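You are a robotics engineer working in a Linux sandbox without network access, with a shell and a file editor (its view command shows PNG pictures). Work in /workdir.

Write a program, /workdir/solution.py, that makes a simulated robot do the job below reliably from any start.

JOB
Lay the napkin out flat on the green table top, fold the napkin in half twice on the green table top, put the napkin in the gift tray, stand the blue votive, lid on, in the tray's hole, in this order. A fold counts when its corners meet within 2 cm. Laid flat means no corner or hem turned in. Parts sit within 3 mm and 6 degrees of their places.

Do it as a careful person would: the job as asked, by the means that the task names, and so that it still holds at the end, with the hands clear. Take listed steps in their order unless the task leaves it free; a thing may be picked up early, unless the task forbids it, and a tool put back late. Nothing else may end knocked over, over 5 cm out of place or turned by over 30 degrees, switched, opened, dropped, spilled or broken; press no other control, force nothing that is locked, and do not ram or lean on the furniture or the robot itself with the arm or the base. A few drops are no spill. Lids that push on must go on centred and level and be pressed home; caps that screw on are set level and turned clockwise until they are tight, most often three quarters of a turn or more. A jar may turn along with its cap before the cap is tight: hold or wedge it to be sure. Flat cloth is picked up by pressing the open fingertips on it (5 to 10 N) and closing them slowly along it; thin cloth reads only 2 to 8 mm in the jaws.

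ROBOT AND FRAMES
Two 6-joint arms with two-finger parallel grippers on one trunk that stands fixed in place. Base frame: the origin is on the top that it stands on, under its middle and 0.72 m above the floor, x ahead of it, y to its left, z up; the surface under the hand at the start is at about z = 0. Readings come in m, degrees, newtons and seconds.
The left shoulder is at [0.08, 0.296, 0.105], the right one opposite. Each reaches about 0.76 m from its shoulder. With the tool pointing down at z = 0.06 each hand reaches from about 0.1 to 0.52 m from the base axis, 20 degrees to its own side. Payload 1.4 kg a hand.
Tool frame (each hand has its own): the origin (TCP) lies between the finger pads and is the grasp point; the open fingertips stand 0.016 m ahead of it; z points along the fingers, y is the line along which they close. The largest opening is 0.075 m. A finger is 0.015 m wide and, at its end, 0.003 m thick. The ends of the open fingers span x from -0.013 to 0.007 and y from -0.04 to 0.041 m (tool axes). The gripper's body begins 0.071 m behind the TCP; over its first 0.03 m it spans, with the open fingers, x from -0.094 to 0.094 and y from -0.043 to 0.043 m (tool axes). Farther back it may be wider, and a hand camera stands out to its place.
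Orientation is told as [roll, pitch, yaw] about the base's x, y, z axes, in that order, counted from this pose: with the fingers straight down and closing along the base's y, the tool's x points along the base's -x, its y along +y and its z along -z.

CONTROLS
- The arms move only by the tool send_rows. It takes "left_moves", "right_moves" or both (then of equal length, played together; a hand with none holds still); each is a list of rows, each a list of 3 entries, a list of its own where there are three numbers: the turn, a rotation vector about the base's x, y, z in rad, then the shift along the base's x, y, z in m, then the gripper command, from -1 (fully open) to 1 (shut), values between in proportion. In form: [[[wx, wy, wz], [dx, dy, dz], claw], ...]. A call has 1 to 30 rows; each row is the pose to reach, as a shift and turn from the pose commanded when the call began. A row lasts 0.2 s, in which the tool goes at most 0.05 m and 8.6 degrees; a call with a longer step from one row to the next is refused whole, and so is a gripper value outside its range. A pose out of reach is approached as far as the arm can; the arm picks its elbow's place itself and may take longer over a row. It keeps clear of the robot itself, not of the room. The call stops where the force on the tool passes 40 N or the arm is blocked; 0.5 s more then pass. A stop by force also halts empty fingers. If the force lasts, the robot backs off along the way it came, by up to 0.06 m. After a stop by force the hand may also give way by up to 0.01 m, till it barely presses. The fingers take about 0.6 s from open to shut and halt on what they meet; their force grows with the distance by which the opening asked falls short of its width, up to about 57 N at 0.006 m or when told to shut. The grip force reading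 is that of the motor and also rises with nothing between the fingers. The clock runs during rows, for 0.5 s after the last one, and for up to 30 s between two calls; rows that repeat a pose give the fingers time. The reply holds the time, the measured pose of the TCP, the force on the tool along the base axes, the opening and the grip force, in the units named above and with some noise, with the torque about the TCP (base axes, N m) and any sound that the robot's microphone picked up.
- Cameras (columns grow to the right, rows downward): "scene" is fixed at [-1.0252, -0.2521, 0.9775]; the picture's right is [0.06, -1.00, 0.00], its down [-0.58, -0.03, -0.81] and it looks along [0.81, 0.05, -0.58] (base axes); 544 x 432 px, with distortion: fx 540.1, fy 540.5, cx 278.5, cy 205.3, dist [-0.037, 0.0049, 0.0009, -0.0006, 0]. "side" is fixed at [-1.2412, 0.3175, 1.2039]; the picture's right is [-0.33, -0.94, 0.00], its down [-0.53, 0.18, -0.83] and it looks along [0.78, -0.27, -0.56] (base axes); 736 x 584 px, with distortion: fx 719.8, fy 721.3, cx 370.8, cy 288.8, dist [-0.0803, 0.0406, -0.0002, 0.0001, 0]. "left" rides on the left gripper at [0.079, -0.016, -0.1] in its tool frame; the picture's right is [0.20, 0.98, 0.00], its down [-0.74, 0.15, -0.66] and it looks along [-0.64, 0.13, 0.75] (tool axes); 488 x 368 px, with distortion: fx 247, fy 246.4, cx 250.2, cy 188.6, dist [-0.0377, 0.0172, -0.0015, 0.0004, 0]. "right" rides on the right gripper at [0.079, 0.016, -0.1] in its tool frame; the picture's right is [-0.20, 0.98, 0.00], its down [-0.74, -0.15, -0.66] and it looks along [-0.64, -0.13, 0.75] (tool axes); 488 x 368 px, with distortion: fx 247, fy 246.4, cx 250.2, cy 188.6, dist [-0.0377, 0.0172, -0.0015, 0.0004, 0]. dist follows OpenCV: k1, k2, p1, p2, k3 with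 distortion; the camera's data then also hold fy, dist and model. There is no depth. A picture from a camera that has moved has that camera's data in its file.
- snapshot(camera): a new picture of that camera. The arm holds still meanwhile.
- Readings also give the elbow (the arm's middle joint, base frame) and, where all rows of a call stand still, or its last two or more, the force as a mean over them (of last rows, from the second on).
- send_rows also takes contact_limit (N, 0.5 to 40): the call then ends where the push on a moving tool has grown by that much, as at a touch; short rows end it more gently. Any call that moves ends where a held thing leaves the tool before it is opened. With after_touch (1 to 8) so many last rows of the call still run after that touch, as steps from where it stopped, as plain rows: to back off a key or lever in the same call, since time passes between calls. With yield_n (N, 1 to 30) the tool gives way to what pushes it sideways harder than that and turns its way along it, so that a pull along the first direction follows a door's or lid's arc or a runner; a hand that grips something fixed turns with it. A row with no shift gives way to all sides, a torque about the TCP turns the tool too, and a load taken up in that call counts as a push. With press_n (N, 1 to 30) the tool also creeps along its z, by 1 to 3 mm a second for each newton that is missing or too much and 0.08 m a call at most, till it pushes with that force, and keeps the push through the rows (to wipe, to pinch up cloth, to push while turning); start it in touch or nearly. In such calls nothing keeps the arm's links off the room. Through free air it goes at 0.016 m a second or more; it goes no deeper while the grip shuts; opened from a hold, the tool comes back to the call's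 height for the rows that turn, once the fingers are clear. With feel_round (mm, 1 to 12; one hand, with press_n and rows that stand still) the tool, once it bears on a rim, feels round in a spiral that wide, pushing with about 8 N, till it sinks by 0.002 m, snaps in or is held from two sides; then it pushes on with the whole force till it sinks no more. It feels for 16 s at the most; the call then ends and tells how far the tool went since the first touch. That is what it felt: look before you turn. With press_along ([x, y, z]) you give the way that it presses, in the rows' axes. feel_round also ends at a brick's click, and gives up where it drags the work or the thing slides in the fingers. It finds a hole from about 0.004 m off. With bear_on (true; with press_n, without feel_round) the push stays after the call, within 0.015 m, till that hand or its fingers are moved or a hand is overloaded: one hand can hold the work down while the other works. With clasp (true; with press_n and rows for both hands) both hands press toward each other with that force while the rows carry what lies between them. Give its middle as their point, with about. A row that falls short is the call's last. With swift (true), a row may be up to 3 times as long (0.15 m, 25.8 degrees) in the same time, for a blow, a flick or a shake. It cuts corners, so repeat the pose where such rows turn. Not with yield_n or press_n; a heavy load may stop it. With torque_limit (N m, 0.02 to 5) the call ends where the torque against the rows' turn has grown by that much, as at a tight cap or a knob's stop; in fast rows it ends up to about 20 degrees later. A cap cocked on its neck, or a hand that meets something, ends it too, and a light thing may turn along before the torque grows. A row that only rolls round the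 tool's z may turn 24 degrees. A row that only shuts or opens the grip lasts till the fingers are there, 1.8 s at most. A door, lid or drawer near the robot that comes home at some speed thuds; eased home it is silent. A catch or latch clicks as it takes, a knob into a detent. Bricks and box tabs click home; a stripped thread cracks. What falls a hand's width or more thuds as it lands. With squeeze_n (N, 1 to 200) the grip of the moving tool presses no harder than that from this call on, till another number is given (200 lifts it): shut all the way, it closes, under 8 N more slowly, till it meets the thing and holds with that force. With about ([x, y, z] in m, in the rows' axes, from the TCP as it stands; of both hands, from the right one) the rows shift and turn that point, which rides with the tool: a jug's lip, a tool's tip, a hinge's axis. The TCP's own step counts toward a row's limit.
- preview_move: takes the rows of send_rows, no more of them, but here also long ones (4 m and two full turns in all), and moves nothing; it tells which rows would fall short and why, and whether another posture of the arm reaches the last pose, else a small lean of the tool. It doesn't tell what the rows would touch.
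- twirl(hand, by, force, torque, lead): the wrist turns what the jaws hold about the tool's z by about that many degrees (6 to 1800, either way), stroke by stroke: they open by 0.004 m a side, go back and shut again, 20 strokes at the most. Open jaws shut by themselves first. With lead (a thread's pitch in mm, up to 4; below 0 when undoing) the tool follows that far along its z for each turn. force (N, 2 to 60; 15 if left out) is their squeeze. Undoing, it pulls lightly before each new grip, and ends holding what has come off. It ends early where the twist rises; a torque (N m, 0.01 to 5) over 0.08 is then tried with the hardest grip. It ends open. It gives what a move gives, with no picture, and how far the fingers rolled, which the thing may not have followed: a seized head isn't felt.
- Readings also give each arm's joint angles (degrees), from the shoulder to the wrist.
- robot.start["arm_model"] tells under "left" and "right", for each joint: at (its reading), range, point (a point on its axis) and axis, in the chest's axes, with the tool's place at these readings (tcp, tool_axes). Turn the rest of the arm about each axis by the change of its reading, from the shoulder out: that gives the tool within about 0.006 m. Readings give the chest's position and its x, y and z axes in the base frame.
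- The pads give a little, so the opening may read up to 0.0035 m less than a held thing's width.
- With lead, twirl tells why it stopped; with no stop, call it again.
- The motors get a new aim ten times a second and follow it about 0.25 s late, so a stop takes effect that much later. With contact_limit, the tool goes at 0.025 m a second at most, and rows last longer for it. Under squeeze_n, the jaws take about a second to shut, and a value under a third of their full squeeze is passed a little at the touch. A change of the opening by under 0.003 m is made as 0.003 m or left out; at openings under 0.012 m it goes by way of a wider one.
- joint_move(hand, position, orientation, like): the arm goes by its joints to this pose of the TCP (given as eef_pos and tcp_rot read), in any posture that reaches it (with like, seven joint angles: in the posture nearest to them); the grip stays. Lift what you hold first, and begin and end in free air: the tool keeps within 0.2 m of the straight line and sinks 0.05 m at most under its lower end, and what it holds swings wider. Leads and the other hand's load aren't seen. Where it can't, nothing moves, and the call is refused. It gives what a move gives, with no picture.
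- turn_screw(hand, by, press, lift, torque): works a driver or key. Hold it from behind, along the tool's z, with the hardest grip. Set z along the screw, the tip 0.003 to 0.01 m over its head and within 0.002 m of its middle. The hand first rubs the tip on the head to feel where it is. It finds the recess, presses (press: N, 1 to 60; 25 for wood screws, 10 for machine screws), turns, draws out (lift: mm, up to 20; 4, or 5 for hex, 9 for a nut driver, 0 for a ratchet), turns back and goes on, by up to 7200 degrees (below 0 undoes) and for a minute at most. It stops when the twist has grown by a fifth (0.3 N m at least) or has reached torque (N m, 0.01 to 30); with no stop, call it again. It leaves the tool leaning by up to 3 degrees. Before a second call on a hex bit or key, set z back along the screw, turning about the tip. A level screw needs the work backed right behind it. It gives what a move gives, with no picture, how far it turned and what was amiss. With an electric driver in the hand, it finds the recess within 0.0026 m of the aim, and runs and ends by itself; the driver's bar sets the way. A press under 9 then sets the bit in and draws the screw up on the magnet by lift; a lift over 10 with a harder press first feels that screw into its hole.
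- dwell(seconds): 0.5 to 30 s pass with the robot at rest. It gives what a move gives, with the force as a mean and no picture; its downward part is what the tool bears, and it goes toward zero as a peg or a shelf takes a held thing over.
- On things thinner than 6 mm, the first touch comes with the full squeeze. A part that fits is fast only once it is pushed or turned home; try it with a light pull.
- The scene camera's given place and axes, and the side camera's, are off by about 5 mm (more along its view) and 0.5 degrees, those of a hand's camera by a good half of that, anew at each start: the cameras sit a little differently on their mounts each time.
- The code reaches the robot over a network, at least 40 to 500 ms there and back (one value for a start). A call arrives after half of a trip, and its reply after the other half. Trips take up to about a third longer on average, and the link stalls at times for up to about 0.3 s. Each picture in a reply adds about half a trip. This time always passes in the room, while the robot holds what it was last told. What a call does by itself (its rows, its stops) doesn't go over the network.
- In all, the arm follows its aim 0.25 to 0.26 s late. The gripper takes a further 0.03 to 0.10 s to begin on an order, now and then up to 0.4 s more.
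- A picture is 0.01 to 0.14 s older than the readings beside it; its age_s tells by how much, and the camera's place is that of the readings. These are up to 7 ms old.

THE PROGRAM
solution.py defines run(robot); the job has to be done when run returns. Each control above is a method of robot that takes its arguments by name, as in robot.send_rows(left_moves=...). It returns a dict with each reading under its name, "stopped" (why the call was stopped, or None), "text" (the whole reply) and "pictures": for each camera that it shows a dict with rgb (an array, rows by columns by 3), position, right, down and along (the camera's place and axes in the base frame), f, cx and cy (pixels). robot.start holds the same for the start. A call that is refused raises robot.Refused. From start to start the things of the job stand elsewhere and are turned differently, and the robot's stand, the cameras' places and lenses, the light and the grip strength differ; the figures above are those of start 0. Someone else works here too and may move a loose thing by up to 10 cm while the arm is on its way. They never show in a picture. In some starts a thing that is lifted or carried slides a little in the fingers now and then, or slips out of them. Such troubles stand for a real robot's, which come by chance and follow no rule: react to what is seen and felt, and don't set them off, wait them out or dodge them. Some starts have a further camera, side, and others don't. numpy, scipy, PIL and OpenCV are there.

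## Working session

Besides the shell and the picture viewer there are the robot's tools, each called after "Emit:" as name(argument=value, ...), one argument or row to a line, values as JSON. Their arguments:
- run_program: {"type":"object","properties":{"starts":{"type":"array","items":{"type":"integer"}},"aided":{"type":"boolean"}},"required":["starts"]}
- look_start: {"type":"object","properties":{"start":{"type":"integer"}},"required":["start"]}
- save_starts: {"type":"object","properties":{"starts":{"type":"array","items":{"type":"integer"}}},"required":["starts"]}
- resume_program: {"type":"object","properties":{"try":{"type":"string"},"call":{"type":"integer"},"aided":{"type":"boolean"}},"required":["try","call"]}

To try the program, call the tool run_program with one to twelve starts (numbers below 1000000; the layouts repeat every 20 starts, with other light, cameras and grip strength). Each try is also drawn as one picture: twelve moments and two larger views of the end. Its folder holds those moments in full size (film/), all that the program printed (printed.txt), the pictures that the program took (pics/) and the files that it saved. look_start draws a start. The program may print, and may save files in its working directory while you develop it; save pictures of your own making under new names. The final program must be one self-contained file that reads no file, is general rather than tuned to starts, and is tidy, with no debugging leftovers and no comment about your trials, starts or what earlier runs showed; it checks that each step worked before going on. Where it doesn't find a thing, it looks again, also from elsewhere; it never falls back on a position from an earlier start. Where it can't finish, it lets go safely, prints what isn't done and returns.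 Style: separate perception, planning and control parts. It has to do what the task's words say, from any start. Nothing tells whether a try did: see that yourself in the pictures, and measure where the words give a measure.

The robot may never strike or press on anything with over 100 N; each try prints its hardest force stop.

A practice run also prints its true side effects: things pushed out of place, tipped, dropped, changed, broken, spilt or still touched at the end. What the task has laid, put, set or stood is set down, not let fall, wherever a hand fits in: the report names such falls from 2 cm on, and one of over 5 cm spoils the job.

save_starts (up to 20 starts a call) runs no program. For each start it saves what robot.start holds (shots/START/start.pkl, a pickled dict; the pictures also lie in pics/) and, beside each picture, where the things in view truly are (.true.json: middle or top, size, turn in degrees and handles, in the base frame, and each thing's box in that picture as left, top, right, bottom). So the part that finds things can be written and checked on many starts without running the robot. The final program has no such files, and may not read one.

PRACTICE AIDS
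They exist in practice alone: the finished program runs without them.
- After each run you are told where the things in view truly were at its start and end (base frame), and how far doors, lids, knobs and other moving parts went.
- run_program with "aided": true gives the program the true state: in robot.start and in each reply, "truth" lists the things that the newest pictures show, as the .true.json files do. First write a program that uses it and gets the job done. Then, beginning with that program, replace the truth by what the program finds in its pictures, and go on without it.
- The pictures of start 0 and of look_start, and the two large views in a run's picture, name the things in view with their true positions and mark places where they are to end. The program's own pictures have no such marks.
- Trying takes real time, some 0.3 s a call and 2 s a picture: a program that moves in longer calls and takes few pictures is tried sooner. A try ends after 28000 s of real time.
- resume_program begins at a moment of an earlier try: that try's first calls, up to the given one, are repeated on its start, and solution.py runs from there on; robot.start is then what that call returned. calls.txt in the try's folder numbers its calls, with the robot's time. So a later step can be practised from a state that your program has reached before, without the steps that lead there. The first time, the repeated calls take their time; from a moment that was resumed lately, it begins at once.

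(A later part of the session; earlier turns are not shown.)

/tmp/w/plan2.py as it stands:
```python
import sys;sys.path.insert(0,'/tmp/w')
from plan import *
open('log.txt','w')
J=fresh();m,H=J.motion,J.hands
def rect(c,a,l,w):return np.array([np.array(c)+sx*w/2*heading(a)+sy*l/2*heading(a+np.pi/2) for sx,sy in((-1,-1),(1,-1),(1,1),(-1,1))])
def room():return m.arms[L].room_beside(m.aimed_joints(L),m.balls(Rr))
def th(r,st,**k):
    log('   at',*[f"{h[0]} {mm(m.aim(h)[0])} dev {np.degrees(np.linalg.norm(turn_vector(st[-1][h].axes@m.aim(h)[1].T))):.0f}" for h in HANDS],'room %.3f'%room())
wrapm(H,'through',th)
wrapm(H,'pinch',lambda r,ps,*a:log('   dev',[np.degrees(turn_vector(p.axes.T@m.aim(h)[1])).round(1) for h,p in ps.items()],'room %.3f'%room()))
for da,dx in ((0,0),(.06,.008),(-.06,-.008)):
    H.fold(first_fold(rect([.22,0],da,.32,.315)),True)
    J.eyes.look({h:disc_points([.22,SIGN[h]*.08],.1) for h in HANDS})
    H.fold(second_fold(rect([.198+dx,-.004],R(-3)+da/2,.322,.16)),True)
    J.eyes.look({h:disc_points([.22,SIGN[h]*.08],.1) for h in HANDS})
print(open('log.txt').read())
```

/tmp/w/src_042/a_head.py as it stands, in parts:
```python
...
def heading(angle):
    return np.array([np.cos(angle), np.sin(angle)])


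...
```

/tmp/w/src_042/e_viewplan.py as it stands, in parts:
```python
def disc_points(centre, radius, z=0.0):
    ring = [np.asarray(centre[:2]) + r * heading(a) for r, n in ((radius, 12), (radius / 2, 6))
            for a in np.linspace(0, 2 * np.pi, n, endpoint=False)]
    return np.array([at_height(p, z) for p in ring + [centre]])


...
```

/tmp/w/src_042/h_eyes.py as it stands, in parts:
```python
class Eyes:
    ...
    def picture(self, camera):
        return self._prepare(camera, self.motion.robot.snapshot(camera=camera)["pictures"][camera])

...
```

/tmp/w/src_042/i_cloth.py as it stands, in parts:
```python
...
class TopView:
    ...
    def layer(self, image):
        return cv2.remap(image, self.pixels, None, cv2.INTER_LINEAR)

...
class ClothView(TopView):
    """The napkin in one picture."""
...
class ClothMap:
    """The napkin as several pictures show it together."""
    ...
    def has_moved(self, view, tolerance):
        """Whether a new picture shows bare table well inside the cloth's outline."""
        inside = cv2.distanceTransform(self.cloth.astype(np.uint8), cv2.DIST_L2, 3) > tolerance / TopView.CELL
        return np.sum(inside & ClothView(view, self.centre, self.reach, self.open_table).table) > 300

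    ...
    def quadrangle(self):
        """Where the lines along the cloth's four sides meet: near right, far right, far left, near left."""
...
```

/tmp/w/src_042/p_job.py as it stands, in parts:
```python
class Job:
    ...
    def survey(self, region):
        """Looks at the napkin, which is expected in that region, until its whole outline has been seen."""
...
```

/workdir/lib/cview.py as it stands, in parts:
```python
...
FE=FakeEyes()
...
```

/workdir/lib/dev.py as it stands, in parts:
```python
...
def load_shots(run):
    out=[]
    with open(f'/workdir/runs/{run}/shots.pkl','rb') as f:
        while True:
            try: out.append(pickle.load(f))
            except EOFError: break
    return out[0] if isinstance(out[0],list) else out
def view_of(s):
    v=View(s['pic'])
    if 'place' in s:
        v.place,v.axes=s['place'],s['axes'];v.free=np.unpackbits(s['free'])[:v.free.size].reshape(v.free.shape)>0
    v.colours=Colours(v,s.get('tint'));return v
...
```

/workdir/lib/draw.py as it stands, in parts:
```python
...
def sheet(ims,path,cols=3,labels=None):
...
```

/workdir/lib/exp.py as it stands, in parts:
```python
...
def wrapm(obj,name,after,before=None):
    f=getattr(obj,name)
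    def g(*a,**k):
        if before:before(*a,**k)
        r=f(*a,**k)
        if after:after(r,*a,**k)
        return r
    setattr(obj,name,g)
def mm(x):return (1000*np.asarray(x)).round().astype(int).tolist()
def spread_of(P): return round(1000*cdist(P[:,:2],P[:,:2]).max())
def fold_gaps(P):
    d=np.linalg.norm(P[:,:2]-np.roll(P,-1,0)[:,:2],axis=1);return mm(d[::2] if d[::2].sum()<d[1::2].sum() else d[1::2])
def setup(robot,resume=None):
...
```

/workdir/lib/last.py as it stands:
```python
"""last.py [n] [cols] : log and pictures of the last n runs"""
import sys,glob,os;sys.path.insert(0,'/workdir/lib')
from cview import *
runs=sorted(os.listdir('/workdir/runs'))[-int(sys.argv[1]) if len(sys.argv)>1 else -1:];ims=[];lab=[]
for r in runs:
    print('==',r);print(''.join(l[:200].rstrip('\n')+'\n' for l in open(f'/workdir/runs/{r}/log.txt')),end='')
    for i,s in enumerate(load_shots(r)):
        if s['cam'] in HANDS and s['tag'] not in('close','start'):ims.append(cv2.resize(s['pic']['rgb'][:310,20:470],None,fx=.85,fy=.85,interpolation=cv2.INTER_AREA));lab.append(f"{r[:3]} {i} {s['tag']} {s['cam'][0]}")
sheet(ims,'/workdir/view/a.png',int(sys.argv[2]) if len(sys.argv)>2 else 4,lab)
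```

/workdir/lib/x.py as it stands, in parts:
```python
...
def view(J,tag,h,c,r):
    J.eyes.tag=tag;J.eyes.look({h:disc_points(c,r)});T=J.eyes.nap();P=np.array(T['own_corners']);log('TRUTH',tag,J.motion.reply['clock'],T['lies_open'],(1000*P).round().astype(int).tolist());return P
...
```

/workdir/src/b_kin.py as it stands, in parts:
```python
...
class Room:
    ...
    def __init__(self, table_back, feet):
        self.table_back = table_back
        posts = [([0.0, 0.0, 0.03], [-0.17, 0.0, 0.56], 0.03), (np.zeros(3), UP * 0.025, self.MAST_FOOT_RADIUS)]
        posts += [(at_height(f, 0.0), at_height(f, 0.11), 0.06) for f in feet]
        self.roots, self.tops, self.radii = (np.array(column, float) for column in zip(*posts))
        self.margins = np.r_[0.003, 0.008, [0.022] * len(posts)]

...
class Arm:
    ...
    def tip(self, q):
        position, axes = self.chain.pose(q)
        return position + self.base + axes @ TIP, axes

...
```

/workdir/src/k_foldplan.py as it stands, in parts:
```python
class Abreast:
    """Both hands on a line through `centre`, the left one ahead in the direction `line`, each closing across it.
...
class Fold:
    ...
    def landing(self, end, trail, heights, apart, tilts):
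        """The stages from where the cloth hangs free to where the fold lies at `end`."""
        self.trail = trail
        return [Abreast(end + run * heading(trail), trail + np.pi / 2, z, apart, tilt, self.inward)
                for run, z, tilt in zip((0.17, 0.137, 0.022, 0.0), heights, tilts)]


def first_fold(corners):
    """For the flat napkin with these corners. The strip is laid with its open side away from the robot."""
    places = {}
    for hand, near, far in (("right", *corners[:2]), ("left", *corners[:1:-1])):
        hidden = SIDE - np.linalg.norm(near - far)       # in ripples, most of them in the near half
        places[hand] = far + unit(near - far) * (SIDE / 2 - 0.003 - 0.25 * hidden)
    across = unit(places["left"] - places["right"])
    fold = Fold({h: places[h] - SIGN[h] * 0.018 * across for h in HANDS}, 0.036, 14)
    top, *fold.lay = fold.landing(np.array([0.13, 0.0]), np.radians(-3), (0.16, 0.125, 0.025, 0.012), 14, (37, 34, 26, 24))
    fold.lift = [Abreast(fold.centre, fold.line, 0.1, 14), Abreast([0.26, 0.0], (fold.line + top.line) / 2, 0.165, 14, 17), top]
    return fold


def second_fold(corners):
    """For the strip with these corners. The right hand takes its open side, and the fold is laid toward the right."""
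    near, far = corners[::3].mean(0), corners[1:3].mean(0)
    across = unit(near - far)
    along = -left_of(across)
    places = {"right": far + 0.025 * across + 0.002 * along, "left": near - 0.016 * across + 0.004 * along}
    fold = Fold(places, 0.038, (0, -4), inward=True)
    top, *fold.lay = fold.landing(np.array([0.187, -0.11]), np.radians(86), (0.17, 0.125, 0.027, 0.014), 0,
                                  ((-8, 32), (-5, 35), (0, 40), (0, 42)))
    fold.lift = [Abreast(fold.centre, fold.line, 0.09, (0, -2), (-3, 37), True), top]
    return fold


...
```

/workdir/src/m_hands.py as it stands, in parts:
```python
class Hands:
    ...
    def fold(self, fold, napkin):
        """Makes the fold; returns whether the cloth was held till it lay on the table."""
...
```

```bash
cd /workdir; python - <<'E'
p='src/b_kin.py';s=open(p).read()
s=s.replace("(np.zeros(3), UP * 0.025, self.MAST_FOOT_RADIUS)]","(np.zeros(3), UP * 0.008, self.MAST_FOOT_RADIUS)]")
open(p,'w').write(s)
p='src/k_foldplan.py';s=open(p).read()
s=s.replace("""        return [Abreast(end + run * heading(trail), trail + np.pi / 2, z, apart, tilt, self.inward)
                for run, z, tilt in zip((0.17, 0.137, 0.022, 0.0), heights, tilts)]""","""        return [Abreast(end + run * heading(trail), trail + np.pi / 2, z, lean, tilt, self.inward)
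                for run, z, lean, tilt in zip((0.17, 0.137, 0.022, 0.0), heights, apart, tilts)]""")
s=s.replace("np.array([0.13, 0.0]), np.radians(-3), (0.16, 0.125, 0.025, 0.012), 14, (37, 34, 26, 24))","np.array([0.135, 0.0]), 0.0, (0.16, 0.125, 0.025, 0.012), (14, 14, 5, 0), (30, 26, 3, -2))")
s=s.replace("(0.17, 0.125, 0.027, 0.014), 0,\n","(0.17, 0.125, 0.027, 0.014), [0] * 4,\n")
open(p,'w').write(s)
E
python /tmp/w/plan2.py; cat > solution.py <<'E'
import sys; sys.path.insert(0,'/workdir/lib')
from x import *
import traceback
def run(robot):
    J=setup(robot,'013_start4');m,H=J.motion,J.hands
    def look(tag,*hs):
        J.eyes.tag=tag
        for h in hs:J.eyes.picture(h)
        log('   T',tag,J.clock(),mm(J.K['kin']['own_corners']),mm(m.tip(L)[0]),mm(m.tip(Rr)[0]))
    try:
        n=J.survey(disc_points([.22,0],.2))
        ok,n=J.fold(first_fold,n);log('fold1',ok,fold_gaps(np.array(J.K['kin']['own_corners'])),mm(n.quadrangle()))
        wrapm(H,'clamps',lambda r,h:h==Rr and look('B',Rr));wrapm(H,'through',lambda *a,**k:look('C',L,Rr))
        ok,n=J.fold(second_fold,n);log('fold2',ok,spread_of(np.array(J.K['kin']['own_corners'])))
    except Exception: log(traceback.format_exc())
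E
```

```text
FOLD t0 #0
   pinch l t8 #3 [224, 142] lean -14 yaw -90 tip [224, 135, 8] 0.0015 OK
   pinch r t8 #3 [224, -142] lean -14 yaw 90 tip [224, -135, 8] 0.0015 OK
   dev [array([0., 0., 0.]), array([-0.,  0., -0.])] room 0.102
   at l [305, 138, 160] dev 0 r [305, -138, 160] dev 0 room 0.117
   at l [135, 138, 12] dev 0 r [135, -138, 12] dev 6 room 0.008
 fold done True t17 #7
FOLD t21 #10
   pinch r t35 #14 [253, -5] lean -4 yaw -4 tip [256, -5, 6] 0.0015 OK
   dev [array([ 0.,  0., -0.])] room 0.073
   pinch l t44 #18 [134, 3] lean 0 yaw 176 tip [134, 3, 6] 0.0015 OK
   dev [array([-0.1,  0.4, -0. ])] room 0.008
   at l [137, 64, 170] dev 0 r [261, 55, 170] dev 0 room 0.014
   at l [125, -106, 14] dev 0 r [249, -114, 14] dev 1 room 0.013
 fold done True t52 #22
FOLD t55 #25
   pinch l t65 #28 [215, 142] lean -14 yaw -87 tip [216, 135, 8] 0.0015 OK
   pinch r t65 #28 [232, -142] lean -14 yaw 93 tip [232, -134, 8] 0.0015 OK
   dev [array([0., 0., 0.]), array([-0.,  0., -0.])] room 0.102
   at l [305, 138, 160] dev 0 r [305, -138, 160] dev 0 room 0.117
   at l [135, 138, 12] dev 0 r [135, -138, 12] dev 6 room 0.008
 fold done True t74 #32
FOLD t80 #35
   pinch r t94 #39 [261, -3] lean -4 yaw -2 tip [264, -3, 6] 0.0015 OK
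   dev [array([ 0.,  0., -0.])] room 0.075
   pinch l t102 #43 [142, 1] lean 0 yaw 178 tip [142, 1, 6] 0.0015 OK
   dev [array([-0.1,  0.6, -0.1])] room 0.008
   at l [137, 64, 170] dev 0 r [261, 55, 170] dev 0 room 0.014
   at l [125, -106, 14] dev 0 r [249, -114, 14] dev 1 room 0.013
 fold done True t111 #47
FOLD t114 #50
   pinch l t124 #53 [232, 142] lean -14 yaw -93 tip [232, 134, 8] 0.0015 OK
   pinch r t124 #53 [215, -142] lean -14 yaw 87 tip [216, -135, 8] 0.0015 OK
   dev [array([0., 0., 0.]), array([-0.,  0., -0.])] room 0.102
   at l [305, 138, 160] dev 0 r [305, -138, 160] dev 0 room 0.117
   at l [135, 138, 12] dev 0 r [135, -138, 12] dev 6 room 0.008
 fold done True t132 #57
FOLD t139 #60
   pinch r t152 #64 [245, -7] lean -4 yaw -6 tip [248, -7, 6] 0.0015 OK
   dev [array([ 0.,  0., -0.])] room 0.070
   pinch l t161 #68 [127, 5] lean 0 yaw 174 tip [127, 5, 6] 0.0015 OK
   dev [array([-0.1,  0.4, -0. ])] room 0.008
   at l [137, 64, 170] dev 0 r [261, 55, 170] dev 0 room 0.014
   at l [125, -106, 14] dev 0 r [249, -114, 14] dev 1 room 0.013
 fold done True t170 #72
```

Emit:
resume_program(
  try="021_start4",
  call=120,
  aided=true,
)

```text
start 4: the program ran to its end; ended at 368 s after 39 calls; force stops 0; side effects: none; picture: runs/043_start4/film.png
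truly, at the start (base frame, m): napkin middle [0.128, -0.039, 0.018], its own corners [[0.075, 0.053, 0.001], [0.171, 0.023, 0.004], [0.099, -0.104, 0.029], [0.119, 0.004, 0.044]], 22% lying open; green table top top [0.199, -0.32, 0.0], turned 90.0 degrees; gift tray top [0.21, -0.707, 0.005], turned 90.0 degrees; votive candle middle [0.012, -0.444, 0.027], turned 179.0 degrees; votive lid middle [0.015, -0.761, 0.015], turned 158.0 degrees; gift tray middle [0.21, -0.67, 0.014], turned -90.0 degrees; door lever middle [0.472, 0.561, 0.301], turned to -0.0 degrees (shut 0.0, open 40.0)
truly, at the end (base frame, m): napkin middle [0.193, -0.044, 0.003], its own corners [[0.029, 0.033, 0.004], [0.048, 0.032, 0.004], [0.331, 0.015, 0.003], [0.345, 0.033, 0.001]], 50% lying open; green table top top [0.199, -0.32, 0.0], turned 90.0 degrees; gift tray top [0.21, -0.707, 0.005], turned 90.0 degrees; votive candle middle [0.012, -0.444, 0.027], turned 179.0 degrees; votive lid middle [0.015, -0.761, 0.015], turned 158.0 degrees
truly, parts that move: door lever turns from 0 (shut) to 40 (open) degrees: -0 at the start, -0 to -0 on the way, -0 at the end
```

```bash
cd /workdir; python lib/last.py 1 4
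```

```text
== 043_start4
SURVEY s0 t297 #7 views 4 area 1.01 [324, 309, 300, 313] 0.96 0.96O1:1 0.95W1:3 0.93O0:2 0.53W0:0
    true [[71, -155, 1], [72, 159, 1], [360, 163, 1], [385, -147, 4]] [314, 288, 311, 314] 438
FOLD t297 #7
   moved left
   pinch l t303 #9 [219, 143] lean -14 yaw -87 tip [219, 142, 70] 0.0732 FAIL
   pinch r t303 #9 [232, -132] lean -14 yaw 93 tip [234, -132, 71] 0.0748 FAIL
 fold done False t303 #9
SURVEY s1 t318 #16 views 4 area 1.00 [321, 308, 307, 316] 0.96 0.99O1:1 0.79W0:0 0.76O0:- 0.66W1:3
    true [[71, -155, 1], [72, 159, 1], [360, 163, 1], [385, -147, 4]] [314, 288, 311, 314] 438
fold1 False [288, 314] [[68, -155], [388, -144], [373, 164], [66, 161]]
FOLD t318 #16
   pinch r t333 #21 [356, 11] lean -4 yaw 1 tip [363, 13, 6] 0.0016 OK
   T B t333 #22 [[85, -154, 1], [81, 159, 1], [366, 147, 1], [398, -126, 4]] [216, 191, 149] [363, 13, 5]
   ! send_rows 343.9 stopped in row 9 (left hand): the held thing left the tool; the commanded pose is now the measured one ["left hand out of reach, approached as far as the arm can: row 8 (row 8: th
   pinch l t344 #26 [83, 8] lean 0 yaw -179 tip [86, 6, 7] 0.0196 OK
   T B t346 #28 [[80, -143, 1], [77, 137, 1], [365, 146, 1], [396, -128, 4]] [85, 5, 8] [359, 11, 9]
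   T C t350 #31 [[36, 78, 24], [48, 74, 30], [336, 51, 27], [340, 37, 3]] [59, 69, 170] [333, 48, 164]
   T C t357 #34 [[30, 34, 4], [48, 33, 4], [331, 15, 3], [345, 33, 1]] [48, -100, 14] [320, -122, 8]
 fold done True t362 #36
SURVEY s2 t366 #39 views 2 area 0.49 [319, 159, 287, 157] 0.5 0.82O1:- 0.54W0:3 0.52O0:-
    true [[29, 33, 4], [48, 32, 4], [331, 15, 3], [345, 33, 1]] [19, 284, 23, 316] 316
fold2 True 316
```

View /workdir/view/a.png

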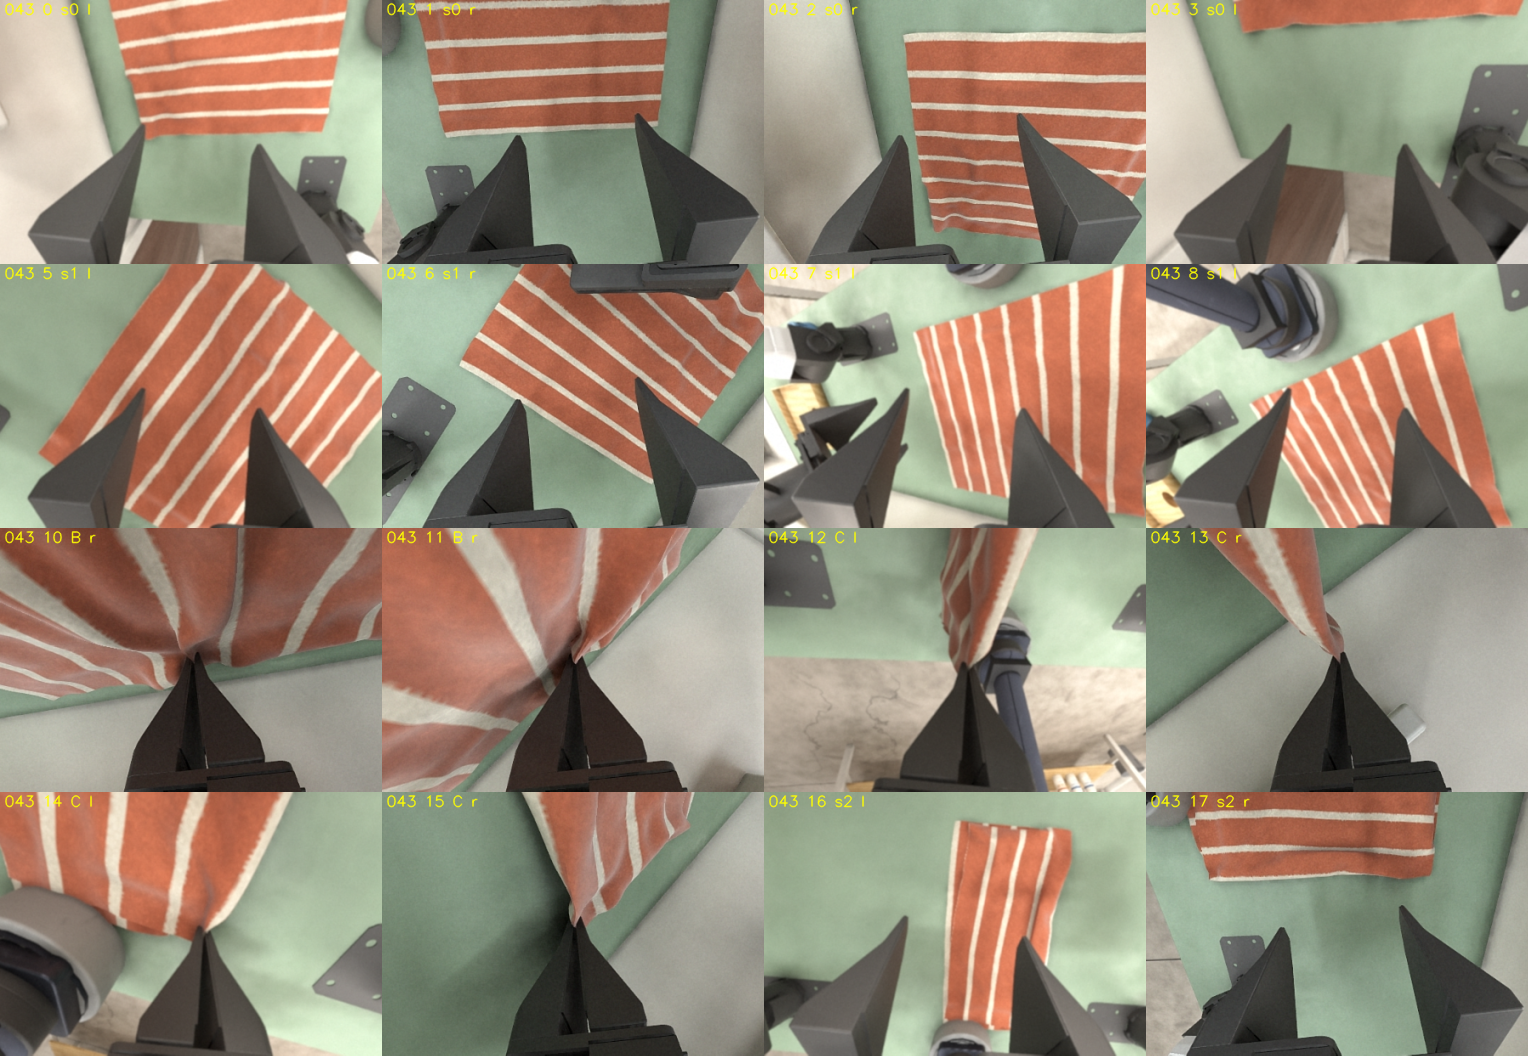

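```bash
cd /workdir; grep "!" runs/043_start4/log.txt; cat > /tmp/w/z.py <<'E'
import sys;sys.path.insert(0,'/workdir/lib')
from cview import *
S=load_shots('043_start4');M=ClothMap([.2,0],.4,FE.open_table)
for s in S[:4]:M.add(view_of(s))
cv=ClothView(view_of(S[4]),M.centre,M.reach,FE.open_table)
inside = cv2.distanceTransform(M.cloth.astype(np.uint8), cv2.DIST_L2, 3) > 7
bad=inside&cv.table;print(bad.sum());im=cv.layer(cv.view.rgb).copy();im[bad]=(0,0,255)
sheet([S[4]['pic']['rgb'],im[400:750,280:620]],'/workdir/view/a.png',2)
E
python /tmp/w/z.py
```

```text
   ! send_rows 343.9 stopped in row 9 (left hand): the held thing left the tool; the commanded pose is now the measured one ["left hand out of reach, approached as far as the arm can: row 8 (row 8: the arm would meet the robot's body; short by 0.0 m and 0.0 degrees)"]
363
```

View /workdir/view/a.png

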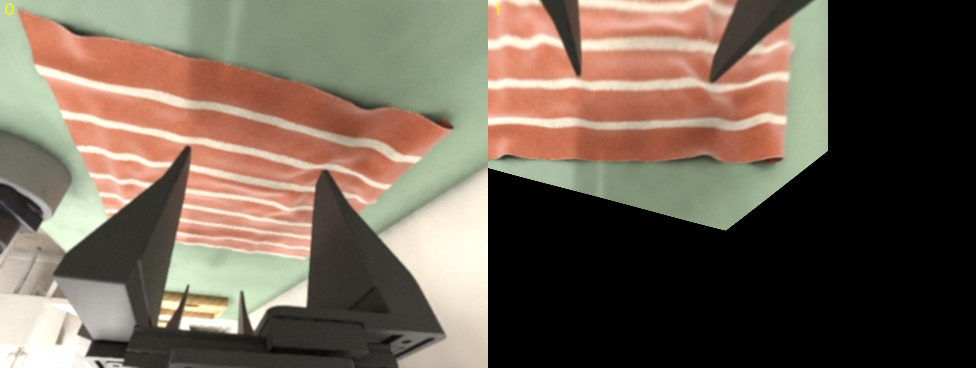

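```bash
cd /workdir; python - <<'E'
p='src/i_cloth.py';s=open(p).read()
s=s.replace("""        return np.sum(inside & ClothView(view, self.centre, self.reach, self.open_table).table) > 300""","""        seen = ClothView(view, self.centre, self.reach, self.open_table)
        steep = np.linalg.norm(seen.points - view.place, axis=-1) < 1.7 * view.place[2]
        return np.sum(inside & steep & seen.table) > 300""")
open(p,'w').write(s)
E
sed -i 's/^bad=inside&cv.table;print(bad.sum())/bad=inside\&cv.table;print(bad.sum(),cv.points[bad].mean(0),M.has_moved(view_of(S[4]),.007))/' /tmp/w/z.py; python /tmp/w/z.py; sed -i "s/        wrapm(H,'clamps'/        assert ok\n        wrapm(H,'clamps'/" solution.py
```

```text
363 [ 0.3   -0.12   0.001] False
```

Emit:
resume_program(
  try="021_start4",
  call=120,
  aided=true,
)

```text
start 4: the program ran to its end; ended at 386 s after 43 calls; force stops 0; side effects: none; picture: runs/044_start4/film.png
truly, at the start (base frame, m): napkin middle [0.128, -0.039, 0.018], its own corners [[0.075, 0.053, 0.001], [0.171, 0.023, 0.004], [0.099, -0.104, 0.029], [0.119, 0.004, 0.044]], 22% lying open; green table top top [0.199, -0.32, 0.0], turned 90.0 degrees; gift tray top [0.21, -0.707, 0.005], turned 90.0 degrees; votive candle middle [0.012, -0.444, 0.027], turned 179.0 degrees; votive lid middle [0.015, -0.761, 0.015], turned 158.0 degrees; gift tray middle [0.21, -0.67, 0.014], turned -90.0 degrees; door lever middle [0.472, 0.561, 0.301], turned to -0.0 degrees (shut 0.0, open 40.0)
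truly, at the end (base frame, m): napkin middle [0.171, -0.052, 0.007], its own corners [[0.229, 0.03, 0.006], [0.179, 0.052, 0.001], [0.233, 0.018, 0.003], [0.252, 0.02, 0.001]], 29% lying open; green table top top [0.199, -0.32, 0.0], turned 90.0 degrees; gift tray top [0.21, -0.707, 0.005], turned 90.0 degrees; votive candle middle [0.012, -0.444, 0.027], turned 179.0 degrees; votive lid middle [0.015, -0.761, 0.015], turned 158.0 degrees
truly, parts that move: door lever turns from 0 (shut) to 40 (open) degrees: -0 at the start, -0 to -0 on the way, -0 at the end
```

```bash
cd /workdir; python lib/last.py 1 4
```

```text
== 044_start4
SURVEY s0 t297 #6 views 3 area 1.01 [324, 311, 302, 314] 0.96 0.95O1:1 0.90W1:3 0.54W0:0
    true [[71, -155, 1], [72, 159, 1], [360, 163, 1], [385, -147, 4]] [314, 288, 311, 314] 438
FOLD t297 #6
   pinch l t312 #11 [220, 144] lean -14 yaw -87 tip [223, 135, 4] 0.0016 OK
   pinch r t312 #11 [233, -132] lean -14 yaw 93 tip [230, -125, 4] 0.0016 OK
 fold done True t322 #15
SURVEY s1 t336 #21 views 3 area 0.53 [160, 322, 156, 323] 0.51 0.96O1:- 0.73O0:2 0.71W1:0 0.66W0:-
    true [[282, -158, 3], [281, 156, 1], [282, 159, 1], [285, -154, 6]] [314, 3, 313, 6] 317
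fold1 True [3, 5] [[128, -161], [288, -161], [282, 161], [126, 162]]
FOLD t336 #21
   pinch r t356 #26 [260, 2] lean -4 yaw -1 tip [261, 3, 3] 0.0016 OK
   T B t356 #27 [[286, -152, 4], [285, 148, 3], [291, 146, 1], [296, -136, 4]] [215, 197, 149] [262, 3, 3]
   pinch l t367 #31 [143, 4] lean 0 yaw 179 tip [146, 5, 4] 0.002 OK
   T B t367 #32 [[273, -154, 4], [267, 151, 2], [274, 148, 1], [284, -139, 4]] [146, 5, 4] [263, 2, 10]
   T C t371 #35 [[245, 41, 1], [186, 100, 1], [258, 57, 23], [265, 42, 19]] [139, 64, 167] [257, 54, 167]
   T C t375 #38 [[238, 40, 5], [191, 65, 1], [242, 27, 2], [262, 27, 1]] [125, -103, 11] [245, -117, 10]
 fold done True t381 #40
SURVEY s2 t384 #43 views 2 area 0.31 [161, 169, 187, 177] 0.29 0.91O0:1 0.78W1:- 0.64O0:- 0.56O0:- 0.52O0:3 0.32O0:0
    true [[229, 30, 6], [179, 52, 1], [233, 18, 3], [252, 20, 1]] [55, 64, 19, 26] 80
fold2 True 80
```

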